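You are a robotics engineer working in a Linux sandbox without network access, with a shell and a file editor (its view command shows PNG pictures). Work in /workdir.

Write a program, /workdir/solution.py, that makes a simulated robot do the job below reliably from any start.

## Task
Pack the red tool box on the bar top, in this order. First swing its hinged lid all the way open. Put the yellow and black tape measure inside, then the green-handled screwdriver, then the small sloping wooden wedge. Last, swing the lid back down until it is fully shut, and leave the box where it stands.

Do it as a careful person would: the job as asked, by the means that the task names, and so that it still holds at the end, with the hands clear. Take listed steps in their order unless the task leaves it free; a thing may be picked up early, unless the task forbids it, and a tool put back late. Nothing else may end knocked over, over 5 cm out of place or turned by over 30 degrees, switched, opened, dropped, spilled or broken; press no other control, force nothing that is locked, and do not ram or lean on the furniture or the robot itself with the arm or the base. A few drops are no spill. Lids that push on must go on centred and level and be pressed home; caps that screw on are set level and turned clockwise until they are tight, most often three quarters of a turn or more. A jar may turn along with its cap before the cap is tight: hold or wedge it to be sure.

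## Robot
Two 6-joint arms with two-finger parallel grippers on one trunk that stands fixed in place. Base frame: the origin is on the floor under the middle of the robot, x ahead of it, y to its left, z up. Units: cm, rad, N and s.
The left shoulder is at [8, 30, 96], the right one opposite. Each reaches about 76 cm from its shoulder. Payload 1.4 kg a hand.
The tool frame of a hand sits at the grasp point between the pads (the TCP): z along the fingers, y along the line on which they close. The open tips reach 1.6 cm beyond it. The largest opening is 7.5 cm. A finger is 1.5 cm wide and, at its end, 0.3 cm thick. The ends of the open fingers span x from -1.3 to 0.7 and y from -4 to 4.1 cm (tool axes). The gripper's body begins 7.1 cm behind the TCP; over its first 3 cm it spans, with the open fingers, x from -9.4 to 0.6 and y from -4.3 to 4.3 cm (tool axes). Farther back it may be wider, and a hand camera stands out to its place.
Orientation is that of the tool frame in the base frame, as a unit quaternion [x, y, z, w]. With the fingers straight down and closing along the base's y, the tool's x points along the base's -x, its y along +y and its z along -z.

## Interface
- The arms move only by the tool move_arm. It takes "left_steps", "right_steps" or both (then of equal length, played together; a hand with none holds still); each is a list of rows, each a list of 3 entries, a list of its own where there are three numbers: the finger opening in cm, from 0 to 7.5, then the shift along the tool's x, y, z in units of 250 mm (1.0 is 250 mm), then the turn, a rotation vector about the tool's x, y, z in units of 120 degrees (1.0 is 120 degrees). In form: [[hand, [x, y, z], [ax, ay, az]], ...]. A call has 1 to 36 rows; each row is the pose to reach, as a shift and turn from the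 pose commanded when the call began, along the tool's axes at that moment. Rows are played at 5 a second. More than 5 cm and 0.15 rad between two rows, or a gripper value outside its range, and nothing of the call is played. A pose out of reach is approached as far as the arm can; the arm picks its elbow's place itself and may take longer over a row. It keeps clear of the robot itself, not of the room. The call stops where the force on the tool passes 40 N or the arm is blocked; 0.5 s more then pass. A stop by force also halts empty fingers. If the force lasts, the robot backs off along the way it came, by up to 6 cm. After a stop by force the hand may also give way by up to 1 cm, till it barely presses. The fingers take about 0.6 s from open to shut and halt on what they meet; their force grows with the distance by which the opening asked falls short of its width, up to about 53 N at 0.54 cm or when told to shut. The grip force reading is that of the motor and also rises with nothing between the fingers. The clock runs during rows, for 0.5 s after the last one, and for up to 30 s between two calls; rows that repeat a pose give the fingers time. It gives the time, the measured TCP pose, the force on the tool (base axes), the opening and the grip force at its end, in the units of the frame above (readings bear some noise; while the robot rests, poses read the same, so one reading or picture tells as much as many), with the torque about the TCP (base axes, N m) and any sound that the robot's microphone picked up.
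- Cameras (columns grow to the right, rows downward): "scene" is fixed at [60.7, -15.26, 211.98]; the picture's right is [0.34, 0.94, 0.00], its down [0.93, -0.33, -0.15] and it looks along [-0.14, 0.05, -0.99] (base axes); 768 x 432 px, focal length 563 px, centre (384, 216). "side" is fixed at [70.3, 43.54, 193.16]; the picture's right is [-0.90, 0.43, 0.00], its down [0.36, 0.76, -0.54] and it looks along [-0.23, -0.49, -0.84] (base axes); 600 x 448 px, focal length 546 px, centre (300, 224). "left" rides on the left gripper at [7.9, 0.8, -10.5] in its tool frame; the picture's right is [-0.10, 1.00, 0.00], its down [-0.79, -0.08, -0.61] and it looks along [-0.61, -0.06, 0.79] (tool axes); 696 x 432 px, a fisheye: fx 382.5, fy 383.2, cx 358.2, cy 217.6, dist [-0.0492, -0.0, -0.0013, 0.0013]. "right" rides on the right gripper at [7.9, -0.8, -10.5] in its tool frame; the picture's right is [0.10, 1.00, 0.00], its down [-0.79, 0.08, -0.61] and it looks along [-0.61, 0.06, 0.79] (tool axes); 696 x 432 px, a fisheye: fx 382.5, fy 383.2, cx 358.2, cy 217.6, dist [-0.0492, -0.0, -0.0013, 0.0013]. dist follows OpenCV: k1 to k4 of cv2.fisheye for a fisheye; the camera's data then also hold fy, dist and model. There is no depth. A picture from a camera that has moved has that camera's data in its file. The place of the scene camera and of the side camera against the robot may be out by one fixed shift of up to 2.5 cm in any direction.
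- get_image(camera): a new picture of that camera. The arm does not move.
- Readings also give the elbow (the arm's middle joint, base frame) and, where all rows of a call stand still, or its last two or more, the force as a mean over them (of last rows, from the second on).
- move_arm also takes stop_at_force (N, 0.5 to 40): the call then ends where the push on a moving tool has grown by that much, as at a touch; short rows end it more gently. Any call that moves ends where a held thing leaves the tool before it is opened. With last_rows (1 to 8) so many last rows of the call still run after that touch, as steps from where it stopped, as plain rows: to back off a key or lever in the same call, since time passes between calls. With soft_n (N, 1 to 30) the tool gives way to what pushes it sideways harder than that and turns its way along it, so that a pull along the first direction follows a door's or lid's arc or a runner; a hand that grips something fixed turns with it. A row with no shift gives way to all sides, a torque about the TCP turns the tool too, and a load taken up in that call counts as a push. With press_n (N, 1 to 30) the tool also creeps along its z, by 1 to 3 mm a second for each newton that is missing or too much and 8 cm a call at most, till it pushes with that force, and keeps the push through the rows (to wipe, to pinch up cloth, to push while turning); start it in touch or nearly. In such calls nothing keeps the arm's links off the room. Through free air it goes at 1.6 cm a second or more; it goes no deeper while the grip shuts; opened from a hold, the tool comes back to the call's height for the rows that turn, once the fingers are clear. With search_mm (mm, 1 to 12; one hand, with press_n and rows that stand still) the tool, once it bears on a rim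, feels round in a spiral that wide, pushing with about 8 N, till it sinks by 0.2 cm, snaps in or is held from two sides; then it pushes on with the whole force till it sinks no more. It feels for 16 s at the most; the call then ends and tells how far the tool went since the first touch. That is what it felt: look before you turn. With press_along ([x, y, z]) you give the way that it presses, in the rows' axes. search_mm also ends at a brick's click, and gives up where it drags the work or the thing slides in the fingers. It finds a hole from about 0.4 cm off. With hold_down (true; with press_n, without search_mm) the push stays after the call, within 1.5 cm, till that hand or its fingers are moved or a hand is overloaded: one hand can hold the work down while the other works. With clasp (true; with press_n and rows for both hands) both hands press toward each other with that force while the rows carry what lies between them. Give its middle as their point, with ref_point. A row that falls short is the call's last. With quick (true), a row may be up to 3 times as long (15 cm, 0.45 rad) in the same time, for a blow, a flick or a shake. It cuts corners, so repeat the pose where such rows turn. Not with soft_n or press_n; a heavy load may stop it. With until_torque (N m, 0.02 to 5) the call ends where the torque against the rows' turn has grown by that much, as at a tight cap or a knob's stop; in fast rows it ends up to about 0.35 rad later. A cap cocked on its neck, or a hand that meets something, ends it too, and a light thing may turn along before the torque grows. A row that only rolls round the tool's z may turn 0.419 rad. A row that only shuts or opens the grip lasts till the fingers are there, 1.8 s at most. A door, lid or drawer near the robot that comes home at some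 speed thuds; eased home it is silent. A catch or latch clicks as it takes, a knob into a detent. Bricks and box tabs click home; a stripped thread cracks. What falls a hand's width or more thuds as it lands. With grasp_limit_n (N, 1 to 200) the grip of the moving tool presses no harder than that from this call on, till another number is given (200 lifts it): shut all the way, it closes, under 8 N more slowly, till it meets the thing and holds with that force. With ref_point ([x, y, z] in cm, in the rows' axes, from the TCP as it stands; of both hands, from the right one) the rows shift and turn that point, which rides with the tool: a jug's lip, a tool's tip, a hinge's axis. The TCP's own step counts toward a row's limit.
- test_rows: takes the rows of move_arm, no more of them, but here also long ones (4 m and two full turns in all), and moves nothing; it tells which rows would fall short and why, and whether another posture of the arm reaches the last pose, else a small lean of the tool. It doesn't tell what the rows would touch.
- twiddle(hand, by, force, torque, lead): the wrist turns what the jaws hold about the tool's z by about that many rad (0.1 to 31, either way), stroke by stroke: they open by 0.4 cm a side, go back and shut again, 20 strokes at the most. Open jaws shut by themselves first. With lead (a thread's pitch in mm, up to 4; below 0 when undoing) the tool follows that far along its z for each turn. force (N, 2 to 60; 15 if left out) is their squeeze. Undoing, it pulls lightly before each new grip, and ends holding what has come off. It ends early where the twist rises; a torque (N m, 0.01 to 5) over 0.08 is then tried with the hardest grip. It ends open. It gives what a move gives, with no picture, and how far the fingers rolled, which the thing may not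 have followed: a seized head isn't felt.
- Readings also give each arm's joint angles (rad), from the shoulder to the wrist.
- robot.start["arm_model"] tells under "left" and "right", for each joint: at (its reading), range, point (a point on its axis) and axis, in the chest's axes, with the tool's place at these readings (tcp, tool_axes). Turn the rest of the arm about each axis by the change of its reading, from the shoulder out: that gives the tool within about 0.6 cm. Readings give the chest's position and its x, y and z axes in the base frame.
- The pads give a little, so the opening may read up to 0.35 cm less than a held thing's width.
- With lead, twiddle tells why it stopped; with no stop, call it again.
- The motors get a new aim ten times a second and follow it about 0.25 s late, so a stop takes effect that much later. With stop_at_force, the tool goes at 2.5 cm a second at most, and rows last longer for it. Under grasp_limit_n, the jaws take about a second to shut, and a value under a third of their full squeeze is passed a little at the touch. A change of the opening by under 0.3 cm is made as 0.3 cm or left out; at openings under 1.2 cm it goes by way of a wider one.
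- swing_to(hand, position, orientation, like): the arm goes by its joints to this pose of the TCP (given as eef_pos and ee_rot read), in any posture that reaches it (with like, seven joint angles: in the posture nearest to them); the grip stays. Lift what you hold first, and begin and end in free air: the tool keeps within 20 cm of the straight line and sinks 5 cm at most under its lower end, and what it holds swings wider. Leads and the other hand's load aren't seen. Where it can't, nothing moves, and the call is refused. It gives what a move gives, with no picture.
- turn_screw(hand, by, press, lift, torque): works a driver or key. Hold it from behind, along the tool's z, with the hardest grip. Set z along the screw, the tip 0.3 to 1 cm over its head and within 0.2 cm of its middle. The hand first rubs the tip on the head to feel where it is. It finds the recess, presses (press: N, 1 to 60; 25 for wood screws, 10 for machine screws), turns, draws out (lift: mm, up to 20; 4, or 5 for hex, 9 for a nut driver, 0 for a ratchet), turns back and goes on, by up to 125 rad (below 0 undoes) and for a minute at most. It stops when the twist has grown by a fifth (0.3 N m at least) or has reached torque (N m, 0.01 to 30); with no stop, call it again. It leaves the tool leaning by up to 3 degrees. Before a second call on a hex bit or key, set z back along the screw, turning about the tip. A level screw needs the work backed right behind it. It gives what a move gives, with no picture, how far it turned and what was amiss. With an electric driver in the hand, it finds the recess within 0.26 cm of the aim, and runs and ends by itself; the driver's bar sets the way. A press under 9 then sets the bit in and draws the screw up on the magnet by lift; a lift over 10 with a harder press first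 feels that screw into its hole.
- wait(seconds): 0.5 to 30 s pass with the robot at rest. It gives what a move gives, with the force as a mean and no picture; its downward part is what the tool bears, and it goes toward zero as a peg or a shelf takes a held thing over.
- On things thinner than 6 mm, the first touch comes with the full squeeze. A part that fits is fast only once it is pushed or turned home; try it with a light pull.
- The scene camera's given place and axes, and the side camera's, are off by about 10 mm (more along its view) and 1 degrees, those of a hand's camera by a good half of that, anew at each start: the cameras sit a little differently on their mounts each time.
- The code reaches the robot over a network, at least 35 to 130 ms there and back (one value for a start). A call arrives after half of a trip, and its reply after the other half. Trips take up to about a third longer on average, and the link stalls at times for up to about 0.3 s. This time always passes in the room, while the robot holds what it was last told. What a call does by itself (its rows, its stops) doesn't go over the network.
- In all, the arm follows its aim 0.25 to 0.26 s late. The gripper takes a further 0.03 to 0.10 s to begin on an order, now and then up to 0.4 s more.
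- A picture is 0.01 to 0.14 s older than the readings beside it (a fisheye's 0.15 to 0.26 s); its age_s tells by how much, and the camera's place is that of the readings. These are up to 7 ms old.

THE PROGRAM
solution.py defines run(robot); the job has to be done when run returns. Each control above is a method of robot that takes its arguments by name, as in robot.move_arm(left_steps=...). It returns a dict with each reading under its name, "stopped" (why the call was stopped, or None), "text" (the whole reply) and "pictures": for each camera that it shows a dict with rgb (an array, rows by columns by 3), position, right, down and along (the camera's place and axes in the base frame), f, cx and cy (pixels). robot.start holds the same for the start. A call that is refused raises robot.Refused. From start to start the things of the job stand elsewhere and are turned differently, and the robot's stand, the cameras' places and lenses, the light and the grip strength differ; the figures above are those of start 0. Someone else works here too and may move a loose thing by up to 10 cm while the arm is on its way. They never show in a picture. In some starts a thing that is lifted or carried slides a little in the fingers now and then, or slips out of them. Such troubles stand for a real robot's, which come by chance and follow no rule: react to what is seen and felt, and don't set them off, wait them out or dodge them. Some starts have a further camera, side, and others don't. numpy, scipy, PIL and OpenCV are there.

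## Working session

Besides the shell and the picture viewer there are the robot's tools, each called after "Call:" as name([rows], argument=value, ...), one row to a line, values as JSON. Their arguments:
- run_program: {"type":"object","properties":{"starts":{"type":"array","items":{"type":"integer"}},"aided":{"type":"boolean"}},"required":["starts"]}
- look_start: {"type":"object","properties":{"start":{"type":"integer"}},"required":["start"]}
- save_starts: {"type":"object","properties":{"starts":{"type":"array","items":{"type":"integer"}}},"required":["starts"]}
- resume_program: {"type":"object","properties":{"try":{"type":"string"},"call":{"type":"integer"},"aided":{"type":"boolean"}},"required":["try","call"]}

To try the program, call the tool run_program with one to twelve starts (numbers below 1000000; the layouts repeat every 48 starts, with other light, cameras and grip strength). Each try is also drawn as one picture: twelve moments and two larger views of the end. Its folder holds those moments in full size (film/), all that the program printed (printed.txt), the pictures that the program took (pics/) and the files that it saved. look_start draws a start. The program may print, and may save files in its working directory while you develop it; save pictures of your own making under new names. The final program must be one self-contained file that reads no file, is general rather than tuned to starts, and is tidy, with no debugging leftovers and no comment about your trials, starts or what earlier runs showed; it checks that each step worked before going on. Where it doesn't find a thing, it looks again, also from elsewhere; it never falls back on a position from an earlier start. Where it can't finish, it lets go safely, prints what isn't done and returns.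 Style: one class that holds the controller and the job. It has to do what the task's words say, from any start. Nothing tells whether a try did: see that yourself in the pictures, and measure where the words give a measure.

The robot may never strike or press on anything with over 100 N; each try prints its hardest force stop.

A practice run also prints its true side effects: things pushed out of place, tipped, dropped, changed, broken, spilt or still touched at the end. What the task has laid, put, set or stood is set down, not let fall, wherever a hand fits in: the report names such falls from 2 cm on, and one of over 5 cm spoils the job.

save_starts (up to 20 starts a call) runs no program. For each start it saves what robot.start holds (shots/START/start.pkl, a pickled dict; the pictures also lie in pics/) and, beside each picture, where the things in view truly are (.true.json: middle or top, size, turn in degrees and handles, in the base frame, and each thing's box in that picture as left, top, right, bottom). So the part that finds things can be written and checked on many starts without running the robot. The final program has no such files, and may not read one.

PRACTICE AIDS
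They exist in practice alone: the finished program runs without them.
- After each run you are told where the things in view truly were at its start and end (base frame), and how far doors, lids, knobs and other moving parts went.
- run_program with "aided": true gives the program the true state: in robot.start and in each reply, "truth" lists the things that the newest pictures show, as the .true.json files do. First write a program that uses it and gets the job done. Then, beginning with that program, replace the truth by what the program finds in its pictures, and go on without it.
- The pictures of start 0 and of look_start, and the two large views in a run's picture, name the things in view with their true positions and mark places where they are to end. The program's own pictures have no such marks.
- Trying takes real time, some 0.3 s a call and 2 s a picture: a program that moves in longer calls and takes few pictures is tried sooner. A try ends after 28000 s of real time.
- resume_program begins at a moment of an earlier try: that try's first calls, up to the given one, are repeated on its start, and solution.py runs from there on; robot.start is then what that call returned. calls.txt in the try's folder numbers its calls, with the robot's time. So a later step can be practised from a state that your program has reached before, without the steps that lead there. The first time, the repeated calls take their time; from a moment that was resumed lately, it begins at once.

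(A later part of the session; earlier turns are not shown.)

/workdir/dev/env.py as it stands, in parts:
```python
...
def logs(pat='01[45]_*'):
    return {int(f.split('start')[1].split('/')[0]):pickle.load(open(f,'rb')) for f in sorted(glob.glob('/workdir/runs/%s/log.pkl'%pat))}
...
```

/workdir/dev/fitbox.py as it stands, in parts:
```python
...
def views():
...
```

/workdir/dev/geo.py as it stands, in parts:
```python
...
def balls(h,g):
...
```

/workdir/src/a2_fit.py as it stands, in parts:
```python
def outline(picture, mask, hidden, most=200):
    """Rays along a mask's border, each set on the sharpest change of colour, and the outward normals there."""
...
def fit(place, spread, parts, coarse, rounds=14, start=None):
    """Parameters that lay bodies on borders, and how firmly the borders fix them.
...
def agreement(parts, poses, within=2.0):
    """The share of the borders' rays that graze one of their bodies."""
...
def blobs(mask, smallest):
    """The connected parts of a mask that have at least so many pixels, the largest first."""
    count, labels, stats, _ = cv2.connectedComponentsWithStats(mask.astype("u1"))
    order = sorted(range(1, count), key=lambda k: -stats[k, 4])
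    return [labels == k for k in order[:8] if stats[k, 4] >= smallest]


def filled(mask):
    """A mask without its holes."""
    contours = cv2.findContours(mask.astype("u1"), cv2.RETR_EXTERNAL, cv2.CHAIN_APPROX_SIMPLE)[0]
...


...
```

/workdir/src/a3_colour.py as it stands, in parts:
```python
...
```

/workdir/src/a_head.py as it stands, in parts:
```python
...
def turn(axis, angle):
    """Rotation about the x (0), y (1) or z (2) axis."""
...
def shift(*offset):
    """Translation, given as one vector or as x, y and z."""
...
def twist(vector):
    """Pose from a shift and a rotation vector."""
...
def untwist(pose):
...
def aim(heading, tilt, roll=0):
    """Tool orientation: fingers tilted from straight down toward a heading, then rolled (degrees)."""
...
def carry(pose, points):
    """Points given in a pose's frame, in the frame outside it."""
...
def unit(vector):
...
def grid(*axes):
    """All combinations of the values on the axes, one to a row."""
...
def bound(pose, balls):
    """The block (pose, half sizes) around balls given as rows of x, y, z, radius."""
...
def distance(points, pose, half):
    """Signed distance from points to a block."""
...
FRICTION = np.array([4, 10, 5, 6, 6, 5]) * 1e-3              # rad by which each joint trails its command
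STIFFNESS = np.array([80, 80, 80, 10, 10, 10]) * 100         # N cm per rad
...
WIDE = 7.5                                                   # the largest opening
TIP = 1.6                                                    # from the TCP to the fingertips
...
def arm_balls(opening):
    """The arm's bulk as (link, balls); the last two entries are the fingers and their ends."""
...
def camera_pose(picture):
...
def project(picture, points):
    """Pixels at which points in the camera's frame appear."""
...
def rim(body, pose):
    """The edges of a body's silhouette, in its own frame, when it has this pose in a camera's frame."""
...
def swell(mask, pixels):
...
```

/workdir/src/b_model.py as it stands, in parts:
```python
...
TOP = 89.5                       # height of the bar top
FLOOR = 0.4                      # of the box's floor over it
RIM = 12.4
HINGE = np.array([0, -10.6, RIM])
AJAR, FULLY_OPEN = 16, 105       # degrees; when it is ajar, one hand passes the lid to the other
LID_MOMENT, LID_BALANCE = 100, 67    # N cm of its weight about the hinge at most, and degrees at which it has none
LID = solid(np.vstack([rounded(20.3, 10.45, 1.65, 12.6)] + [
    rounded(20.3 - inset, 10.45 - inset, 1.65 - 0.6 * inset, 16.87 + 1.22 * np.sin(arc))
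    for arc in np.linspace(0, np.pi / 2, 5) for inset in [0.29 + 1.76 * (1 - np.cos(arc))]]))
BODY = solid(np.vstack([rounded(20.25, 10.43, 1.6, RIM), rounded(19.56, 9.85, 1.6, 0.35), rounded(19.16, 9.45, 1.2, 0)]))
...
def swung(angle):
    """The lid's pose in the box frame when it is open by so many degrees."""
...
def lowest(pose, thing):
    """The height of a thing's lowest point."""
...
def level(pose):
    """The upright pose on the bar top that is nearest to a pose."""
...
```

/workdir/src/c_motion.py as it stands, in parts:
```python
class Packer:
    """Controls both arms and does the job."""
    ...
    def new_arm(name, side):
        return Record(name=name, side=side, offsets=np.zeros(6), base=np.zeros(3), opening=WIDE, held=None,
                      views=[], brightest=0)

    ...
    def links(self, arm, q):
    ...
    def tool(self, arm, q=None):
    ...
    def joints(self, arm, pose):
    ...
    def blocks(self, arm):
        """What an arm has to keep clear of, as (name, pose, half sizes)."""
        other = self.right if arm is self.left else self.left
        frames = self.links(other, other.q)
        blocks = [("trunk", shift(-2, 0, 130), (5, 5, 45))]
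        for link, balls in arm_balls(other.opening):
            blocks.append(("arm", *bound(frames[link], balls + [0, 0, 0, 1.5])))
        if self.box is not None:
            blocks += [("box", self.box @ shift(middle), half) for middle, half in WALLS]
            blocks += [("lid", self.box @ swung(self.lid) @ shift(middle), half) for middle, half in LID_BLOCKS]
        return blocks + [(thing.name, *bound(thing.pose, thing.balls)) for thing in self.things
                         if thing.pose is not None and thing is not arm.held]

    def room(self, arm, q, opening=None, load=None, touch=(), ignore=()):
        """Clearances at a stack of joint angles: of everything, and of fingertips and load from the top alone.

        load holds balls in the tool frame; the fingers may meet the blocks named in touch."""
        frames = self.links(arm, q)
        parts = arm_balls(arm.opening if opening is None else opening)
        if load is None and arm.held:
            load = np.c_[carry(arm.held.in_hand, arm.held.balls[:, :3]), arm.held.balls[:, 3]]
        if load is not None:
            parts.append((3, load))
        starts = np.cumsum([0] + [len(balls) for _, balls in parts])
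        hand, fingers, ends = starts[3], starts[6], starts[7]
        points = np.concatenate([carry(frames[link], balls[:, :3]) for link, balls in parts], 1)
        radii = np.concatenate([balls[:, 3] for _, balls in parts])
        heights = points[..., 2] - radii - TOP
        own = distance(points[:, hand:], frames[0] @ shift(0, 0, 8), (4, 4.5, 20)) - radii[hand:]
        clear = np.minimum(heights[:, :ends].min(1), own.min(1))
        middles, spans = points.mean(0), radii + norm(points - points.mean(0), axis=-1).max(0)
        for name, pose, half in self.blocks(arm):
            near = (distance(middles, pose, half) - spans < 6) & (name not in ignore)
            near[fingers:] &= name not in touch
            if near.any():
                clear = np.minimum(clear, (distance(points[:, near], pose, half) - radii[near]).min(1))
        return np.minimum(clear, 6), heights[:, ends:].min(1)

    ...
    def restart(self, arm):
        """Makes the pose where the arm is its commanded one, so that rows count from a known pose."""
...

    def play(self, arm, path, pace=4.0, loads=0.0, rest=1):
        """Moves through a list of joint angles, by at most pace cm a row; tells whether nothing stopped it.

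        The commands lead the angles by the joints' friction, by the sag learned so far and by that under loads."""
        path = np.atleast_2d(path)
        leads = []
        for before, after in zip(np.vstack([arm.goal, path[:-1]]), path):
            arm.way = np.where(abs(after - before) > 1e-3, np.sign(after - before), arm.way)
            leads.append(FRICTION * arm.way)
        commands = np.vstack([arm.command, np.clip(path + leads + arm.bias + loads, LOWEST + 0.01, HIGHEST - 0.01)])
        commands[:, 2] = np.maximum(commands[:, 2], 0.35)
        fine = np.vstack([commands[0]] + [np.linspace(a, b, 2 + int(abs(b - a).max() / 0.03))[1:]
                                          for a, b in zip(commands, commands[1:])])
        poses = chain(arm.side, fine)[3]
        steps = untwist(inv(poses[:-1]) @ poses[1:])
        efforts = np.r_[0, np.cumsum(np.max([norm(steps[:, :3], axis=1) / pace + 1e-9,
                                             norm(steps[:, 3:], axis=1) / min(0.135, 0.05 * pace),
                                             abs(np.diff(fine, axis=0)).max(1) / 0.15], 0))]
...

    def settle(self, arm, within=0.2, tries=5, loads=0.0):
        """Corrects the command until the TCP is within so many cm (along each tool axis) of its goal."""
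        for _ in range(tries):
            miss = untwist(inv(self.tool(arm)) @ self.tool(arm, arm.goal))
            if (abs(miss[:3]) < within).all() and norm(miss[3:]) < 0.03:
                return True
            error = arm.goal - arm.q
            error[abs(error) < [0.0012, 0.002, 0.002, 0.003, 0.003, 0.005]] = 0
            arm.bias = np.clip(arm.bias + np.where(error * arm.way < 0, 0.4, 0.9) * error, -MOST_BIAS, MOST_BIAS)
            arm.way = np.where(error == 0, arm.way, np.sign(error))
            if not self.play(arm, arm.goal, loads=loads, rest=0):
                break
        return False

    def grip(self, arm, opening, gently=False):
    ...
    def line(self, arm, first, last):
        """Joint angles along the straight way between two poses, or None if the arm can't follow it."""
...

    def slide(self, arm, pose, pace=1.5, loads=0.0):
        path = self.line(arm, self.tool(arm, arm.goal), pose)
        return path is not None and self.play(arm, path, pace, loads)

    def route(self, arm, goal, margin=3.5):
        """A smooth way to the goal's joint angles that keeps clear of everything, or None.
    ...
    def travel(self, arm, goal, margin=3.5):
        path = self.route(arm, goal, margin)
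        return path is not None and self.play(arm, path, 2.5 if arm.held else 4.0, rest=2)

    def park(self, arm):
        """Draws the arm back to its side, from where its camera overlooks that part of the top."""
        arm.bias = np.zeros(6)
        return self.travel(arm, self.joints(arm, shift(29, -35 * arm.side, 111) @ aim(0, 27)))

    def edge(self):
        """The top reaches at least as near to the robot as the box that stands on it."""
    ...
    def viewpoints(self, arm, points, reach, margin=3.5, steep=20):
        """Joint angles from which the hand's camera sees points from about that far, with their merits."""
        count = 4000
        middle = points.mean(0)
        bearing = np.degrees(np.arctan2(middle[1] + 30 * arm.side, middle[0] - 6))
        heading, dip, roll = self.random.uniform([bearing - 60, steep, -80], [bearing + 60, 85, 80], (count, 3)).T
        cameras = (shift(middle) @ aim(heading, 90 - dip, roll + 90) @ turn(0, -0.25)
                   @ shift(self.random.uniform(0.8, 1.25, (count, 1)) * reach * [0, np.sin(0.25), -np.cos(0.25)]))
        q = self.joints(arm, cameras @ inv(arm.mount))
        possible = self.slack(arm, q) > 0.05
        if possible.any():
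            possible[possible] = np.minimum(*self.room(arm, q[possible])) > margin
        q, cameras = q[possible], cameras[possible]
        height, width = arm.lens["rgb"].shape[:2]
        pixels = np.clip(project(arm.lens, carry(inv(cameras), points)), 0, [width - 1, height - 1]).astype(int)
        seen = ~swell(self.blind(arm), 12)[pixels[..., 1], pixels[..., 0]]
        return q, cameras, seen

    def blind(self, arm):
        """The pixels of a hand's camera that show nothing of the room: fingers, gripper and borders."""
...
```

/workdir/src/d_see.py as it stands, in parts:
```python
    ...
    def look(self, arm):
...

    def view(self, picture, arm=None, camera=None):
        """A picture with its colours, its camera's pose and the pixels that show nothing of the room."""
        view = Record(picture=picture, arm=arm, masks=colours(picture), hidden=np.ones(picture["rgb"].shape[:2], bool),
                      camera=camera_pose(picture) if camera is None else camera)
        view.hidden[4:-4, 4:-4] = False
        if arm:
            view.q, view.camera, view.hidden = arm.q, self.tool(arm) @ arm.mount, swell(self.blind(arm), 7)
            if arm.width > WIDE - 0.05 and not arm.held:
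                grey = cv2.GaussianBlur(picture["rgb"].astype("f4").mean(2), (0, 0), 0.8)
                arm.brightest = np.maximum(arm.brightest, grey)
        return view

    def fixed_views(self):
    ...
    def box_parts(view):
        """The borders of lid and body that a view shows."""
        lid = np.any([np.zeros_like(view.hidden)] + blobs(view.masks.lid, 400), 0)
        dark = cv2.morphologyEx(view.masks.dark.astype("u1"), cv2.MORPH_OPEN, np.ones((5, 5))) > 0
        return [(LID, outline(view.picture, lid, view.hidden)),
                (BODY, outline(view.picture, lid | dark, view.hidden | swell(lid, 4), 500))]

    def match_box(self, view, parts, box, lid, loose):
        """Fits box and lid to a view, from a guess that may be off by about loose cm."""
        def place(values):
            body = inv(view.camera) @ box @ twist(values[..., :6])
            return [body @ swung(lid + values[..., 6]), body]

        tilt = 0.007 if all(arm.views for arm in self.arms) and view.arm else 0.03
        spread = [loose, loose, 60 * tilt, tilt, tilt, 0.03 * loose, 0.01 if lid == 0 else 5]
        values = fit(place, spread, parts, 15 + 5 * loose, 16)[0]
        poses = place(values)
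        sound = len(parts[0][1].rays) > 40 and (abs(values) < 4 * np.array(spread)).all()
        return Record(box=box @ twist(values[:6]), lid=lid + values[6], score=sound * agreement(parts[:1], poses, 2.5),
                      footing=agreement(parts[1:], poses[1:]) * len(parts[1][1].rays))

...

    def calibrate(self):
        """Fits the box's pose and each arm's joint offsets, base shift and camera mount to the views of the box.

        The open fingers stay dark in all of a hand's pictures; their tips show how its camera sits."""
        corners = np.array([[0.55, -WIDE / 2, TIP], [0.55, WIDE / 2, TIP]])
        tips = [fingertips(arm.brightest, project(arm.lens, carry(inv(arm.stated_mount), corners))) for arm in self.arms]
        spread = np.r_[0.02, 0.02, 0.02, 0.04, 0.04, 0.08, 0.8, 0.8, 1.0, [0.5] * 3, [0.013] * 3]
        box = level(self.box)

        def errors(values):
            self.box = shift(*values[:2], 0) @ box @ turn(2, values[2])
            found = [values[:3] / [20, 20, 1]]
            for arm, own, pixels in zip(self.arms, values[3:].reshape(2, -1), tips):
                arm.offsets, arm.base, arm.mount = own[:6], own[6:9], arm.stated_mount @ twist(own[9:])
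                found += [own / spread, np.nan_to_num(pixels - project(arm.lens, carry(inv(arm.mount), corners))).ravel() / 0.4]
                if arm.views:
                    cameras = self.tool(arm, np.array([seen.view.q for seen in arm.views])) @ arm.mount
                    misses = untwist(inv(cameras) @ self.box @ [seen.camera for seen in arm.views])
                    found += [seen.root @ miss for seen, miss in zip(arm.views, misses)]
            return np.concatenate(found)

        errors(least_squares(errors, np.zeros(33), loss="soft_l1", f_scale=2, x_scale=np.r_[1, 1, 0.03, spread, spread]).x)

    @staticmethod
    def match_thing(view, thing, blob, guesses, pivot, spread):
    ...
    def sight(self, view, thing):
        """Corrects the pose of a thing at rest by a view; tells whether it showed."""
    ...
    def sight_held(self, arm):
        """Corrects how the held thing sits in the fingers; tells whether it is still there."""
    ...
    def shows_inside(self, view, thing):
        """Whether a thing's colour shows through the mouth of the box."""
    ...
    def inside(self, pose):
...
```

View /workdir/dev/c.jpg

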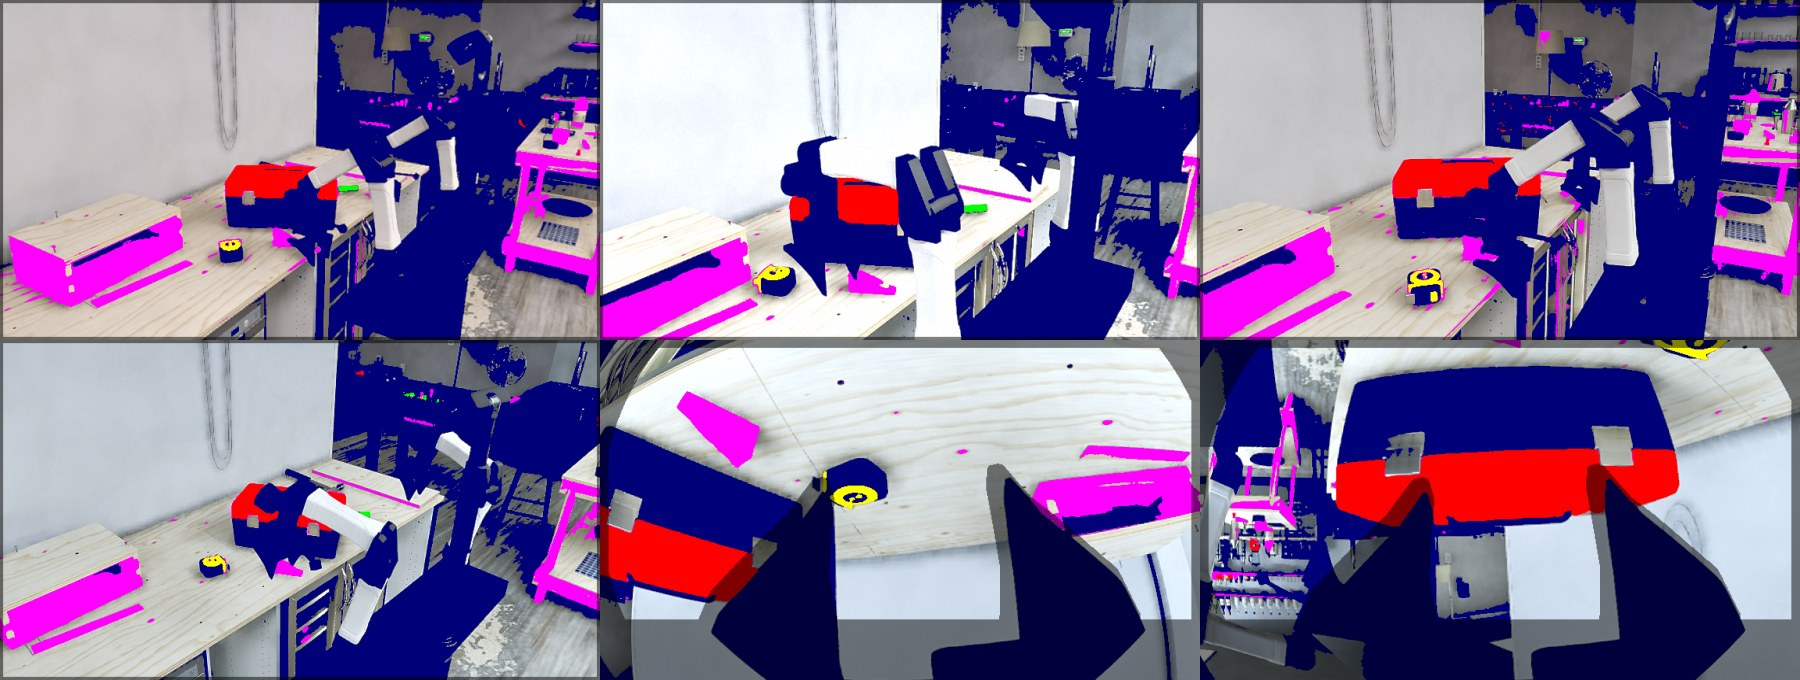

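```bash
cd /workdir/src; python - <<'E'
s=open('d_see.py').read()
a=s.index('    def match_box(');b=s.index('    def calibrate(')
s=s[:a]+'''    def match_box(self, view, box, lid, loose, tilt=0.007):
        """Fits box and lid to a view, from a guess that may be off by about loose cm and tilt rad."""
        def place(values):
            body = inv(view.camera) @ box @ twist(values[..., :6])
            return [body @ swung(lid + values[..., 6]), body]

        parts = self.box_parts(view)
        spread = np.array([loose, loose, 60 * tilt, tilt, tilt, 0.03 * loose, 0.01 if lid == 0 else 5])
        values = fit(place, spread, parts, 15 + 5 * loose, 16)[0]
        poses = place(values)
        sound = len(parts[0][1].rays) > 40 and (abs(values) < 4 * spread).all()
        return Record(box=box @ twist(values[:6]), lid=lid + values[6], score=sound * agreement(parts[:1], poses, 2.5),
                      support=sound * agreement(parts, poses, 2.5) * sum(len(border.rays) for _, border in parts))

    def find_box(self, views):
        """Searches views for the shut box, whose lip is on the side toward the robot; tells whether they agree."""
        guesses = []
        for view in views:
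            for blob in blobs(view.masks.lid, 1500)[:1]:
                start = level(shift(self.spot(view, blob, TOP + 15)))
                found = [self.match_box(view, start @ turn(2, yaw), 0, 8, 0.03) for yaw in np.arange(0.2, np.pi, 0.4)]
                guesses += [level(match.box) for match in sorted(found, key=lambda match: -match.support)[:2]]
        most = 0
        for box in guesses:
            found = [self.match_box(view, box, 0, 2.5, 0.035) for view in views]
            good = [match.box for match in found if match.score > 0.5]
            if len(good) > 1 and sum(match.support for match in found) > most:
                most, self.box = sum(match.support for match in found), level(np.mean(good, 0))
        if most and self.box[0, 1] > 0:
            self.box = self.box @ turn(2, np.pi)
        return most > 0

    def follow_box(self, view, lids=None, loose=0.7):
        """Corrects the box's pose and the lid's angle by a view; tells whether it showed them."""
        best = max((self.match_box(view, level(self.box), lid, loose) for lid in lids or [self.lid]),
                   key=lambda match: match.support)
        if best.score > 0.45:
            self.box, self.lid = best.box, best.lid
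        return best.score > 0.45

    def bearing(self, view):
        """A camera's pose in the frame of the shut box, with the root of its firmness; None if it isn't clear."""
        start, parts, found = inv(view.camera) @ self.box, self.box_parts(view), []
        for first, coarse in [(np.zeros(6), 12)] + [(np.r_[0, 0, 0, way, 0], 30) for way in grid((-0.05, 0.05), (-0.05, 0.05))]:
            values, firmness = fit(lambda values: [twist(values) @ start] * 2, [2, 2, 2, 0.06, 0.06, 0.06], parts, coarse, 20, first)
            pose = twist(values) @ start
            found.append((agreement(parts, [pose] * 2, 1.5), pose, firmness))
        _, pose, firmness = max(found, key=lambda entry: entry[0])
        if agreement(parts[:1], [pose]) < 0.5 or len(parts[0][1].rays) < 50:
            return None
        spread = inv(firmness + np.diag([0.01] * 3 + [10] * 3)) + np.diag([0.07] * 3 + [0.003] * 3) ** 2
        return Record(q=view.q, camera=inv(pose), root=np.linalg.cholesky(inv(spread)).T)

'''+s[b:]
s=s.replace('''        """The borders of lid and body that a view shows."""
        lid = np.any([np.zeros_like(view.hidden)] + blobs(view.masks.lid, 400), 0)
        dark = cv2.morphologyEx(view.masks.dark.astype("u1"), cv2.MORPH_OPEN, np.ones((5, 5))) > 0
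        return [(LID, outline(view.picture, lid, view.hidden)),
                (BODY, outline(view.picture, lid | dark, view.hidden | swell(lid, 4), 500))]
''','''        """The borders of lid and body that a view shows."""
        if view.box_parts is None:
            lid = filled(np.any([np.zeros_like(view.hidden)] + blobs(view.masks.lid, 400), 0))
            dark = cv2.morphologyEx(view.masks.dark.astype("u1"), cv2.MORPH_OPEN, np.ones((5, 5))) > 0
            dark = np.any([lid] + [blob for blob in blobs(dark | lid, 400) if (blob & lid).any()], 0)
            view.box_parts = [(LID, outline(view.picture, lid, view.hidden)),
                              (BODY, outline(view.picture, dark, view.hidden | swell(lid, 4), 400))]
        return view.box_parts
''')
s=s.replace("camera=camera_pose(picture) if camera is None else camera)","camera=camera_pose(picture) if camera is None else camera, box_parts=None)")
s=s.replace("seen.view.q","seen.q")
s=s.replace("for arm, own, pixels in zip(self.arms, values[3:].reshape(2, -1), tips):","for arm, own, pixels, views in zip(self.arms, values[3:].reshape(2, -1), tips, bearings):")
s=s.replace('''                if arm.views:
                    cameras = self.tool(arm, np.array([seen.q for seen in arm.views])) @ arm.mount
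                    misses = untwist(inv(cameras) @ self.box @ [seen.camera for seen in arm.views])
                    found += [seen.root @ miss for seen, miss in zip(arm.views, misses)]
''','''                if views:
                    cameras = self.tool(arm, np.array([seen.q for seen in views])) @ arm.mount
                    misses = untwist(inv(cameras) @ self.box @ [seen.camera for seen in views])
                    found += [seen.root @ miss for seen, miss in zip(views, misses)]
''')
s=s.replace('''        box = level(self.box)

        def errors''','''        box = self.box = level(self.box)
        bearings = [list(filter(None, [self.bearing(self.view(view.picture, arm, q=view.q)) for view in arm.views]))
                    for arm in self.arms]

        def errors''')
s=s.replace("x_scale=np.r_[1, 1, 0.03, spread, spread]).x)\n","x_scale=np.r_[1, 1, 0.03, spread, spread]).x)\n        return [len(views) for views in bearings]\n")
s=s.replace("def view(self, picture, arm=None, camera=None):","def view(self, picture, arm=None, camera=None, q=None):")
s=s.replace("view.q, view.camera, view.hidden = arm.q, self.tool(arm) @ arm.mount, swell(self.blind(arm), 7)","view.q = arm.q if q is None else q\n            view.camera, view.hidden = self.tool(arm, view.q) @ arm.mount, swell(self.blind(arm), 7)")
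open('d_see.py','w').write(s)

s=open('c_motion.py').read()
s=s.replace('''        return blocks + [(thing.name, *bound(thing.pose, thing.balls)) for thing in self.things
                         if thing.pose is not None and thing is not arm.held]
''','''        for thing in self.things:
            if thing.pose is not None and thing is not arm.held:
                blocks.append((thing.name, *bound(thing.pose, thing.balls)))
                blocks += [("part of " + thing.name, thing.pose @ shift(middle), half) for middle, half in thing.spare]
        return blocks
''')
a=s.index('    def room(');b=s.index('        starts = np.cumsum')
s=s[:a]+'''    def room(self, arm, q, opening=None, load=None, touch=(), ignore=()):
        """Clearances at a stack of joint angles: of everything, and of fingertips and load from the top alone.

        load is a thing with its poses in the hand; the fingers may meet the blocks named in touch."""
        frames = self.links(arm, q)
        parts = arm_balls(arm.opening if opening is None else opening)
        if load or arm.held:
            thing, in_hand = load or (arm.held, arm.held.in_hand)
            frames.append(frames[3] @ in_hand)
            parts.append((4, thing.balls))
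'''+s[b:]
a=s.index('    def play(');b=s.index('        commands = np.vstack')
s=s[:a]+'''    def play(self, arm, path, pace=4.0, forces=None, rest=1):
        """Moves through a list of joint angles, by at most pace cm a row; tells whether nothing stopped it.

        The commands lead the angles by the joints' friction, by the sag learned so far, and by their give under
        the forces that the TCP is to bear; the last of these forces is kept up afterwards."""
        path = np.atleast_2d(path)
        forces = np.broadcast_to(arm.force if forces is None else forces, (len(path), 3))
        places = self.tool(arm, path[:, None] + 1e-4 * np.eye(7)[:, 1:])[..., :3, 3]
        loads = np.einsum("njk,nk->nj", places[:, 1:] - places[:, :1], forces) / 1e-4 / STIFFNESS
        arm.force = forces[-1]
        leads = []
        for before, after in zip(np.vstack([arm.goal, path[:-1]]), path):
            arm.way = np.where(abs(after - before) > 1e-3, np.sign(after - before), arm.way)
            leads.append(FRICTION * arm.way)
'''+s[b:]
s=s.replace("def settle(self, arm, within=0.2, tries=5, loads=0.0):","def settle(self, arm, within=0.2, tries=5):").replace("self.play(arm, arm.goal, loads=loads, rest=0)","self.play(arm, arm.goal, rest=0)")
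s=s.replace('''    def slide(self, arm, pose, pace=1.5, loads=0.0):
        path = self.line(arm, self.tool(arm, arm.goal), pose)
        return path is not None and self.play(arm, path, pace, loads)
''','''    def slide(self, arm, pose, pace=1.5, forces=None):
        path = self.line(arm, self.tool(arm, arm.goal), pose)
        return path is not None and self.play(arm, path, pace, forces)

    def shaft(self, arm, pose, rise, opening, touch=()):
        """Joint angles that lead from a pose up by so many cm, at first in the fingers' plane; or None."""
        count, shares = 250, np.linspace(0, 1, 11)[:, None]
        up = np.eye(3)[2] - pose[2, 1] * pose[:3, 1]
        bends = self.random.normal(size=(count, 1, 6)) * [4, 4, 0, 0.17, 0.17, 0.17] * np.linspace(0, rise / 10, count)[:, None, None]
        bends = (bends * shares ** 2).reshape(-1, 6)
        places = pose[:3, 3] + np.tile(shares * rise * up / up[2], (count, 1))
        q = self.joints(arm, shift(places) @ twist(bends) @ shift(-pose[:3, 3]) @ pose).reshape(count, -1, 6)
        q = q[self.slack(arm, q).min(1) > min(0, self.slack(arm, q[0, 0]) - 0.01)]
        if not len(q):
            return None
        clear = self.room(arm, q.reshape(-1, 6), opening, touch=touch)[0].reshape(q.shape[:2])
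        best = ((np.maximum(3 - clear, 0) ** 2).mean(1) + np.linspace(0, 0.3, len(q))).argmin()
        return q[best] if clear[best].min() > min(0.8, clear[best, 0] - 0.1) else None
''')
s=s.replace("views=[], brightest=0)","force=np.zeros(3), views=[], brightest=0)")
s=s.replace('''        path = self.route(arm, goal, margin)
        return''','''        path = self.route(arm, goal, margin) if self.slack(arm, goal) > -0.04 else None
        return''')
s=s.replace('''        seen = ~swell(self.blind(arm), 12)[pixels[..., 1], pixels[..., 0]]
        return q, cameras, seen
''','''        return q, cameras, ~swell(self.blind(arm), 12)[pixels[..., 1], pixels[..., 0]]
''')
open('c_motion.py','w').write(s)
E
cat > e_survey.py <<'E'
    # ------------------------------------------------------------ getting to know the place

    def survey(self):
        """Finds the box and the things, and learns how the arms and cameras truly stand."""
        for arm in self.arms:
            self.restart(arm)
            self.slide(arm, shift(0, 0, max(0, TOP + 10 - self.tool(arm)[2, 3])) @ self.tool(arm), 3)
        for heading in (35, 15, 55):
            for arm in self.arms:
                self.travel(arm, self.joints(arm, shift(28, -31 * arm.side, 116) @ aim(heading * arm.side, 42)))
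                arm.views.append(self.look(arm))
            fixed = list(self.fixed_views())
            if self.find_box(self.left.views + self.right.views + fixed):
                break
        else:
            raise RuntimeError("the box wasn't found")
        self.calibrate()
        for arm in self.arms:
            self.park(arm)
            arm.views.append(self.look(arm))
            for thing in self.things:
                self.sight(arm.views[-1], thing)
        for count in (2, 3, 2, 2):
            for arm in self.arms:
                self.circle_box(arm, count)
            if min(self.calibrate()) > 5:
                break
        if min(self.calibrate()) < 4:
            raise RuntimeError("the box wasn't seen clearly")
        for name, view in zip(self.fixed, fixed):
            match = self.match_box(view, self.box, 0, 2.5, 0.02)
            self.fixed[name] = self.box @ inv(match.box) @ view.camera if match.score > 0.6 else None

    def circle_box(self, arm, count):
        """Takes pictures of the box from postures that differ from the earlier ones."""
        points = carry(self.box, grid((-20, -7, 7, 20), (-10, 10), (0, 17)))
        q, _, seen = self.viewpoints(arm, points, 45, 6, 15)
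        tried = [view.q for view in arm.views]
        for _ in range(count if len(q) else 0):
            novelty = norm((q[:, None] - tried) * [2, 1, 1, 1, 1, 0.6], axis=-1).min(1)
            tried.append(q[(seen.mean(1) + 0.35 * np.minimum(novelty, 1.5)).argmax()])
            if self.travel(arm, tried[-1], 5):
                arm.views.append(self.look(arm))
        self.park(arm)

    def inspect(self, arm, points, reach, steep):
        """A view of points from about that far, with no part of the box in between; or None."""
        q, cameras, seen = self.viewpoints(arm, points, reach, 4, steep)
        if not len(q):
            return None
        merit = seen.mean(1) - 0.05 * norm(q - arm.goal, axis=1)
        sightlines = np.linspace(cameras[:, :3, 3], points.mean(0), 20)[:-1]
        for name, pose, half in self.blocks(arm):
            if name in ("box", "lid") and not self.inside(shift(points.mean(0) - [0, 0, 5 * (reach > 40)])) or reach < 40:
                merit -= (distance(sightlines, pose, half).min(0) < 1) * (name in ("box", "lid")) * (reach < 40)
        return self.look(arm) if self.travel(arm, q[merit.argmax()]) else None

    def check_box(self):
        """Measures the box's pose and the lid's angle afresh."""
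        points = carry(self.box, np.vstack([grid((-20, 0, 20), (-10, 10), (0, RIM)),
                                            carry(swung(self.lid), grid((-20, 0, 20), (-10, 10), (17,)))]))
        for arm in self.arms * 2:
            view = self.inspect(arm, points, self.random.uniform(42, 55), 10)
            lids = [1, 35, 70, FULLY_OPEN]
            found = view and (self.follow_box(view, lids) or self.follow_box(view, lids, 5) and self.follow_box(view))
            self.park(arm)
            if found:
                return
        raise RuntimeError("the box wasn't seen")

    def search(self, thing):
        """Views in which to look for a thing, from the nearest at hand to a sweep over the top."""
        known = self.box[:3, 3] if thing.pose is None else thing.pose[:3, 3]
        arms = sorted(self.arms, key=lambda arm: arm.side * known[1])
        yield self.look(arms[0])
        for arm in arms:
            self.park(arm)
            yield self.look(arm)
        yield from self.fixed_views()
        spots = [known, *carry(self.box, [(-10, 0, 0), (10, 0, 0)]),
                 *grid((self.edge() + 10, self.edge() + 28), known[1] + np.array([-15, 15, -40, 40]), (TOP,))]
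        for spot in spots:
            for arm in sorted(self.arms, key=lambda arm: arm.side * spot[1]):
                view = self.inspect(arm, [*spot[:2], TOP + 2] + grid((-7, 0, 7), (-7, 0, 7), (0,)), 30, 30)
                if view:
                    yield view
                    self.park(arm)
        yield from self.fixed_views()

    def locate(self, thing):
        """Finds a thing, and notes whether it is in the box."""
        for view in self.search(thing):
            if self.sight(view, thing):
                thing.packed = self.inside(thing.pose)
                return
            if self.lid > 90 and self.shows_inside(view, thing):
                thing.packed = True
                return
        raise RuntimeError(f"the {thing.name} wasn't found")

E
python - <<'E'
s=open('/workdir/src/e_survey.py').read()
a=s.index('    def inspect(');b=s.index('    def check_box')
s=s[:a]+'''    def inspect(self, arm, points, reach, steep):
        """A view of points from about that far, if it can be with no part of the box in between; or None."""
        q, cameras, seen = self.viewpoints(arm, points, reach, 4, steep)
        if not len(q):
            return None
        sightlines = np.linspace(cameras[:, :3, 3], points[-1], 20)[:-2]
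        gaps = np.min([distance(sightlines, pose, half) for name, pose, half in self.blocks(arm) if name in ("box", "lid")], (0, 1))
        merit = seen.mean(1) - 0.05 * norm(q - arm.goal, axis=1) - (gaps < 1)
        return self.look(arm) if self.travel(arm, q[merit.argmax()]) else None

'''+s[b:]
s=s.replace('''carry(swung(self.lid), grid((-20, 0, 20), (-10, 10), (17,)))]))''','''carry(swung(self.lid), grid((-20, 20, 0), (-10, 12), (15,)))]))''')
s=s.replace("grid((-7, 0, 7), (-7, 0, 7), (0,))","grid((-7, 7, 0), (-7, 7, 0), (0,))")
open('/workdir/src/e_survey.py','w').write(s)
E
cat > f_lid.py <<'E'
    # ------------------------------------------------------------ the lid
    # The left hand lifts it ajar by its lip; from there on the right hand has its end between the fingers.

    def hook(self, facing, angle, out, below=0.0):
        """The left tool's pose when its lower fingertip is so far out from the box's front, under the lip."""
        lip = carry(swung(angle), [[0, 10.45, 12.6]])[..., 0, :] if np.ndim(angle) else carry(swung(angle), [0, 10.45, 12.6])
        tip = shift(0.2, -np.sign(facing[2, 1]) * WIDE / 2, TIP)
        return self.box @ shift(lip) @ shift(0, out, -below) @ facing @ inv(tip)

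    def cage(self, seat, angle, depth):
        """The right tool's pose when the lid's near end lies so deep between its fingers."""
        return self.box @ swung(angle) @ seat @ shift(0, 0, depth)

    def choose(self, arm, options, poses, checked):
        """The option whose poses the arm reaches with most to spare; the first few must be clear of things."""
        def merit(option):
            q = self.joints(arm, poses(option[0]))
            slack = self.slack(arm, q).min()
            clear = self.room(arm, q[:checked], touch=("lid", "box"))[0].min() if slack > -0.04 else 0
            return min(slack, 0.2) + 0.1 * min(clear, 2.5) - option[1] if clear > 0.5 else -np.inf

        best = max(options, key=merit)
        if merit(best) == -np.inf:
            raise RuntimeError("the lid is out of reach")
        return best[0]

    def choose_facing(self):
        options = [(aim(slant - 90, tilt, roll), 0.003 * abs(slant) + 0.004 * (88 - tilt))
                   for slant, tilt, roll in grid(range(-40, 41, 5), (88, 80), (90, -90))]
        return self.choose(self.left, options, lambda facing: np.array(
            [self.hook(facing, angle, out, 1) for angle, out in ((0, 5), (0, 0), (AJAR, 5), (AJAR + 4, -1))]), 3)

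    def choose_seat(self):
        options = [(shift(-20.3, HINGE[1] + radius, 15.35) @ aim(slant, 90, -90), 0.002 * abs(slant) + 0.01 * abs(radius - 16))
                   for radius, slant in grid((13, 14.5, 16, 17.5), range(-45, 46, 5))]
        steps = [(AJAR, -5), (AJAR, 2), (FULLY_OPEN, -5)] + [(angle, 2) for angle in range(AJAR - 4, FULLY_OPEN + 9, 8)]
        return self.choose(self.right, options, lambda seat: np.array([self.cage(seat, *step) for step in steps]), 1)

    def swing(self, arm, poses, angles, radius, pace):
        """Moves through poses while bearing the lid at these angles, so far from its hinge."""
        q = self.joints(arm, poses)
        lifts = LID_MOMENT * np.sin(radians(LID_BALANCE - angles)) / radius
        forces = lifts[:, None] * (self.box @ swung(angles))[:, :3, 2]
        self.lid = angles[-1]
        return self.slack(arm, q).min() > -0.05 and self.play(arm, q, pace, forces, rest=2)

    def swing_hook(self, facing, first, last):
        angles = np.linspace(first, last, 12)
        return self.swing(self.left, self.hook(facing, angles, np.interp(angles, (4, 10), (0.05, -1))), angles, 21.5, 1.0)

    def swing_cage(self, seat, first, last):
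        angles = np.linspace(first, last, 2 + int(abs(last - first) / 3))
        return self.swing(self.right, self.cage(seat, angles, 2), angles, seat[1, 3] - HINGE[1], 1.4)

    def lift_lip(self, facing, angle, deeper=0.0):
        """Puts the left fingertip under the lip and raises the lid to an angle."""
        arm = self.left
        if not self.travel(arm, self.joints(arm, self.hook(facing, self.lid, 5, 1.2))):
            return False
        self.follow_box(self.look(arm))
        start, out = max(self.lid, 0), 0.05 - deeper if self.lid < 5 else -1
        for gap in (1.8, 0.6, 0):
            if not self.slide(arm, self.hook(facing, start, out + gap, 1.2), 1.0):
                return False
            self.settle(arm, 0.15 if gap and start < 5 else 0.5)
        return self.swing_hook(facing, start, angle)

    def leave_lip(self, facing, lower):
        """Takes the left hand away from the lip, after letting the lid down if it bears it."""
        if lower:
            self.swing_hook(facing, max(self.lid, 1), 0)
        for out in (0, 5):
            self.slide(self.left, self.hook(facing, self.lid, out, 1.5), 1.2, np.zeros(3))
        self.park(self.left)

    def enter_cage(self, seat):
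        """Slides the right fingers round the lid's end, where the hand's camera shows it."""
        arm = self.right
        for _ in range(2):
            if not (self.follow_box(self.look(arm), [self.lid, 1]) and self.lid > 9
                    and self.slide(arm, self.cage(seat, self.lid, -4))):
                return False
            self.settle(arm, 0.25)
        if not self.slide(arm, self.cage(seat, self.lid, 2), 1.2):
            return False
        self.grip(arm, 6.5, gently=True)
        return True

    def leave_cage(self, seat):
        arm = self.right
        arm.force = np.zeros(3)
        self.grip(arm, WIDE, gently=True)
        self.follow_box(self.look(arm))
        for depth in (2, -5):
            self.slide(arm, self.cage(seat, self.lid, depth), 1.2)
        self.park(arm)

    def open_lid(self):
        for attempt in range(5):
            shut, seat = self.lid < 9, self.choose_seat()
            ready = self.travel(self.right, self.joints(self.right, self.cage(seat, max(self.lid, AJAR), -5)))
            facing = self.choose_facing() if shut else None
            if ready and shut:
                ready = self.lift_lip(facing, AJAR, 0.15 * attempt)
            caged = ready and self.enter_cage(seat) and self.swing_cage(seat, self.lid, min(self.lid + 5, FULLY_OPEN))
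            if shut:
                self.leave_lip(facing, lower=not caged)
            if caged:
                self.swing_cage(seat, self.lid, FULLY_OPEN + 1)
                self.lid = FULLY_OPEN
                self.leave_cage(seat)
            self.park(self.right)
            self.check_box()
            if self.lid > FULLY_OPEN - 3:
                return
        raise RuntimeError("the lid didn't open")

    def shut_lid(self):
        for _ in range(4):
            self.check_box()
            if self.lid < 2:
                return
            seat = self.choose_seat()
            if (self.travel(self.right, self.joints(self.right, self.cage(seat, self.lid, -5))) and self.enter_cage(seat)
                    and self.swing_cage(seat, self.lid, AJAR)):
                facing = self.choose_facing()
                hooked = self.lift_lip(facing, AJAR + 3)
                if not hooked:
                    self.leave_lip(facing, lower=False)
                    self.swing_cage(seat, self.lid, 3)
                self.leave_cage(seat)
                if hooked:
                    self.leave_lip(facing, lower=True)
            self.park(self.right)
        raise RuntimeError("the lid didn't shut")

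E
sed -i 's/        lip = carry(swung(angle), \[\[0, 10.45, 12.6\]\]).*/        lip = (swung(angle) @ [0, 10.45, 12.6, 1])[..., :3]/' f_lid.py
cat > g_plan.py <<'E'
    # ------------------------------------------------------------ planning the way of a thing

    @staticmethod
    def grasps(thing):
        """All ways to take a thing as it lies: tool poses, with their awkwardness and the kind of hold they give.

        holds has the thing's pose in the hand for each kind, once the fingers have set it straight."""
        point, axis, width, play = min(thing.grips, key=lambda grip: grip[2] + 20 * abs(thing.pose[2, :3] @ grip[1]))
        across, opening = thing.pose[:3, :3] @ axis, min(width + 2.3, WIDE)
        skews = play * (grid((0, 0.5, -0.5, 1, -1), (0, 0.5, -0.5)) if play else np.zeros((1, 2)))
        pitch, flip = grid(range(-55, 56, 5), (0, 180)).T
        tools = (shift(carry(thing.pose, point)) @ turn(2, np.arctan2(-across[0], across[1]) + radians(skews[:, :1]))
                 @ turn(0, radians(skews[:, 1:])) @ aim(0, pitch, flip)).reshape(-1, 4, 4)
        ends = carry(tools, grid((-0.4, 0.7), (-opening / 2, opening / 2), (TIP,)))[..., 2].min(1)
        lifts = np.maximum(lowest(thing.pose, thing) + 0.25 - ends, 0)
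        tools = tools @ shift(0, 0, lifts / tools[:, 2, 2])
        over = (carry(thing.pose, thing.corners)[:, 2].max() + 0.6 - ends - lifts) / -tools[:, 2, 2]
        return Record(tools=tools, over=over, kind=np.tile(np.arange(len(pitch)), len(skews)), width=width, opening=opening,
                      cost=np.repeat(abs(skews) @ [0.04, 0.12], len(pitch)) + np.tile((pitch / 70) ** 2, len(skews)),
                      holds=inv(tools[:len(pitch)]) @ thing.pose)

    def strain(self, arm, tools, approaches, **conditions):
        """A cost for tool poses, by how tight reach and room are there and on the approach; inf where they fail."""
        q = [self.joints(arm, poses) for poses in (tools, approaches)]
        slack = np.minimum(*[self.slack(arm, angles) for angles in q])
        cost, able = np.full(len(tools), np.inf), np.flatnonzero(slack > 0.01)[:5000]
        if len(able):
            (clear, heights), (above, _) = [self.room(arm, angles[able], **conditions) for angles in q]
            clear = np.minimum(clear, above)
            cost[able] = np.where((clear > 0.9) & (heights > -0.6), 0.4 * np.maximum(2.8 - clear, 0) ** 2
                                  + 5 * np.maximum(0.12 - slack[able], 0), np.inf)
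        return cost

    def grasp_costs(self, arm, thing, grasps, moves, which):
        """The costs of some grasps (columns) after each of a stack of moves of the thing over the top (rows)."""
        tools = moves[:, None] @ grasps.tools[which]
        approaches = tools @ shift(0, 0, -grasps.over[which] - 2)
        ignore = ("arm",) if len(moves) == 1 else ("arm", thing.name, "part of " + thing.name)
        costs = self.strain(arm, tools.reshape(-1, 4, 4), approaches.reshape(-1, 4, 4), opening=grasps.opening,
                            touch=(thing.name,), ignore=ignore)
        return costs.reshape(len(moves), -1) + grasps.cost[which]

    def landings(self, arm, thing, holds, opening, spot=None):
        """Ways to set a thing down in the box, or at a spot on the top, the best first: tool poses, kinds, costs."""
        count = 80000 if spot is None else 2000
        tilts = self.random.normal(size=(count, 6)) * [0, 0, 0, 1, 1, 0] * self.random.uniform(0, 0.4, (count, 1))
        x, y, yaw = self.random.uniform(-1, 1, (3, count))
        if spot is None:
            frames, floor = level(self.box) @ shift(16 * x, 7 * y, 0) @ turn(2, np.pi * yaw), self.box[2, 3] + FLOOR
        else:
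            frames, floor, tilts = shift(x, y, 0) @ spot @ turn(2, 0.05 * yaw), TOP, 0.6 * tilts
        lying = inv(level(thing.pose)) @ thing.pose
        poses = frames @ twist(tilts) @ lying
        poses[:, 2, 3] += floor - lowest(poses, thing)
        kinds = self.random.integers(len(holds), size=count)
        tools = poses @ inv(holds)[kinds]
        drops = np.maximum(poses[:, 2, 3] - floor - (lying[2, 3] - lowest(lying, thing)), 0)
        costs = drops + 2 * np.maximum(drops - 1.2, 0) + norm(tilts, axis=1) + 8 * (opening == WIDE) * abs(tools[:, 2, 1])
        able = np.flatnonzero((self.slack(arm, self.joints(arm, tools)) > 0.01) & (drops < 3.5) & (norm(tilts, axis=1) < 0.8))
        if spot is None:
            able = able[(abs(carry(inv(self.box) @ poses[able], thing.balls[:, :3])[..., :2]).max(1) < [18, 8.4]).all(1)]
        able = able[np.argsort(costs[able] * self.random.uniform(0, 1, len(able)))][:5000]
        costs = costs[able] + self.strain(arm, tools[able], shift(0, 0, 3) @ tools[able], opening=opening,
                                          load=(thing, holds[kinds[able]]), ignore=("arm", thing.name, "part of " + thing.name))
        order = np.argsort(costs)[:np.isfinite(costs).sum()]
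        return Record(tools=tools[able[order]], kinds=kinds[able[order]], costs=costs[order])

    def vacant(self, thing, moves, margin):
        """Which of a stack of moves leave a thing well on the top, and clear of the box and the other things."""
        points = carry(moves @ thing.pose, thing.balls[:, :3])
        gaps = [distance(points, pose, half).min(1) for name, pose, half in self.blocks(self.left)
                if name != "arm" and thing.name not in name]
        outside = distance(points, self.box, (20, 10, 20)).min(1) > 0
        return outside & (np.min(gaps, 0) > margin) & (points[..., 0].min(1) > self.edge() + 2.5)

    def bare(self, thing, moves):
        """Which of a stack of moves bring a thing to where the parked hands see nothing but the bare top."""
        points = carry(moves @ thing.pose, thing.balls[:, :3]) * [1, 1, 0] + [0, 0, TOP]
        points = (points[:, :, None] + grid((-1, 3), (-3, 3), (0,))).reshape(len(moves), -1, 3)
        seen = norm(points - thing.pose[:3, 3], axis=-1) < 7
        for arm in self.arms:
            self.park(arm)
            view = self.look(arm)
            taken = cv2.morphologyEx(np.any(list(vars(view.masks).values()), 0).astype("u1"), cv2.MORPH_OPEN, np.ones((5, 5)))
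            pixels = np.clip(project(view.picture, carry(inv(view.camera), points)), 0, np.array(taken.shape[::-1]) - 1).astype(int)
            seen |= ~((taken > 0) | view.hidden)[pixels[..., 1], pixels[..., 0]]
        return seen.mean(1) > 0.85

    def pushes(self, arm, thing):
        """Pushes with the shut fingers that the arm can give a thing: first and last tool poses, cost, and the
        thing's moves if the fingertip sticks to it and it goes a little less or more than that far."""
        count, gap = 4000, 2.0
        flat = carry(thing.pose, thing.corners)[:, :2]
        hull = ConvexHull(flat)
        lengths = norm(np.diff(flat[hull.simplices], axis=1)[:, 0], axis=1)
        sides = self.random.choice(len(lengths), count, p=lengths / lengths.sum())
        share, slant, stroke, heading, tilt, roll = self.random.uniform([0.1, -0.4, 2, -50, 5, -90], [0.9, 0.4, 7, 50, 55, 90], (count, 6)).T
        first, last = (flat[hull.simplices[sides]] @ [1, 1j]).T
        contact, way = first + share * (last - first), -(hull.equations[sides, :2] @ [1, 1j]) * np.exp(1j * slant)
        middle = thing.pose[:2, 3] @ [1, 1j]
        lever, spin, moves = contact - middle, 0, []
        for step in range(1, 7):
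            spin = spin + (np.conj(lever) * way).imag * stroke / 5 / (np.var(flat, 0).sum() + abs(lever) ** 2)
            lever = (contact - middle) * np.exp(1j * spin)
            centre = contact + way * stroke * step / 5 - lever
            moves.append(shift(centre.real, centre.imag, 0) @ turn(2, spin) @ shift(-middle.real, -middle.imag, 0))
        facing = aim(np.degrees(np.angle(middle - 6 + 30j * arm.side)) + heading, tilt, roll) @ shift(-0.2, 0, -TIP)
        start, touch, end = [shift((contact + way * far).real, (contact + way * far).imag, lowest(thing.pose, thing) + 0.9) @ facing
                             for far in (-gap - 0.5, -0.5, stroke - 0.5)]
        cost = (self.strain(arm, start, shift(0, 0, 5) @ start, opening=0, ignore=("arm",))
                + self.strain(arm, touch, touch, opening=0, touch=(thing.name,), ignore=("arm",))
                + self.strain(arm, end, shift(0, 0, 5) @ end, opening=0, ignore=("arm", thing.name, "part of " + thing.name)))
        cost = 0.3 * cost + 0.1 * stroke + 0.15 * np.maximum(centre.real - middle.real, 0)
        able = np.flatnonzero(np.isfinite(cost) & self.vacant(thing, moves[-1], 3))[:200]
        return Record(start=start[able], end=end[able], cost=cost[able], moves=[moves[k][able] for k in (3, 5)])

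    def plan(self, thing):
        """The next move for a thing: into the box, or else to a spot or a turn from which that goes better."""
        grasps = self.grasps(thing)
        plain, every = np.arange(len(grasps.holds)), np.arange(len(grasps.tools))
        taking, stowing, options = {}, {}, []
        for arm in self.arms:
            landings = self.landings(arm, thing, grasps.holds, grasps.opening)
            stowing[arm.name] = np.full(len(plain), np.inf)
            np.minimum.at(stowing[arm.name], landings.kinds, landings.costs)
            taking[arm.name] = self.grasp_costs(arm, thing, grasps, np.eye(4)[None], every)[0]
            costs = taking[arm.name] + stowing[arm.name][grasps.kind]
            options.append(Record(cost=costs.min(), arm=arm, grasps=grasps, grasp=costs.argmin(), spot=None))

        def prospects(moves, detour):
            return np.min([(self.grasp_costs(arm, thing, grasps, moves, plain) + np.minimum(stowing[arm.name], detour)).min(1)
                           for arm in self.arms], 0)

        takers = [arm for arm in self.arms if np.isfinite(taking[arm.name]).any()]
        if takers and min(option.cost for option in options) > 4:
            x, y, yaw = self.random.uniform([self.edge() + 5, -42, 0], [self.edge() + 22, 42, 2 * np.pi], (1200, 3)).T
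            moves = shift(x, y + self.box[1, 3], TOP) @ turn(2, yaw) @ inv(level(thing.pose))
            moves = moves[self.vacant(thing, moves, 5)]
            moves = moves[self.bare(thing, moves)][:250]
            later = prospects(moves, np.inf) if len(moves) > 1 else []
            for arm in takers if len(later) else []:
                which = np.argsort(taking[arm.name])[:min(np.isfinite(taking[arm.name]).sum(), 40)]
                costs = self.grasp_costs(arm, thing, grasps, moves, which) + taking[arm.name][which] + later[:, None]
                move, grasp = np.unravel_index(costs.argmin(), costs.shape)
                options.append(Record(cost=0.5 * costs.min() + 0.5 * later[move] + 2, arm=arm, grasps=grasps,
                                      grasp=which[grasp], spot=moves[move] @ level(thing.pose)))
        if min(option.cost for option in options) > 12:
            for arm in self.arms:
                pushes = self.pushes(arm, thing)
                if len(pushes.cost) > 1:
                    costs = pushes.cost + np.mean([np.minimum(prospects(moves, 5), 12) for moves in pushes.moves], 0)
                    costs += 0.1 * (pushes.moves[0] @ thing.pose)[:, 0, 3]
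                    options.append(Record(cost=costs.min(), arm=arm, grasps=None, start=pushes.start[costs.argmin()],
                                          end=pushes.end[costs.argmin()]))
        best = min(options, key=lambda option: option.cost)
        if best.cost == np.inf:
            raise RuntimeError(f"the {thing.name} is out of reach")
        return best

E
cat > h_job.py <<'E'
    # ------------------------------------------------------------ handling the things

    def confirm(self, arm, thing):
        """Looks at a thing again; tells whether it is still about where it was taken to be."""
        before = thing.pose
        if not self.sight(self.look(arm), thing):
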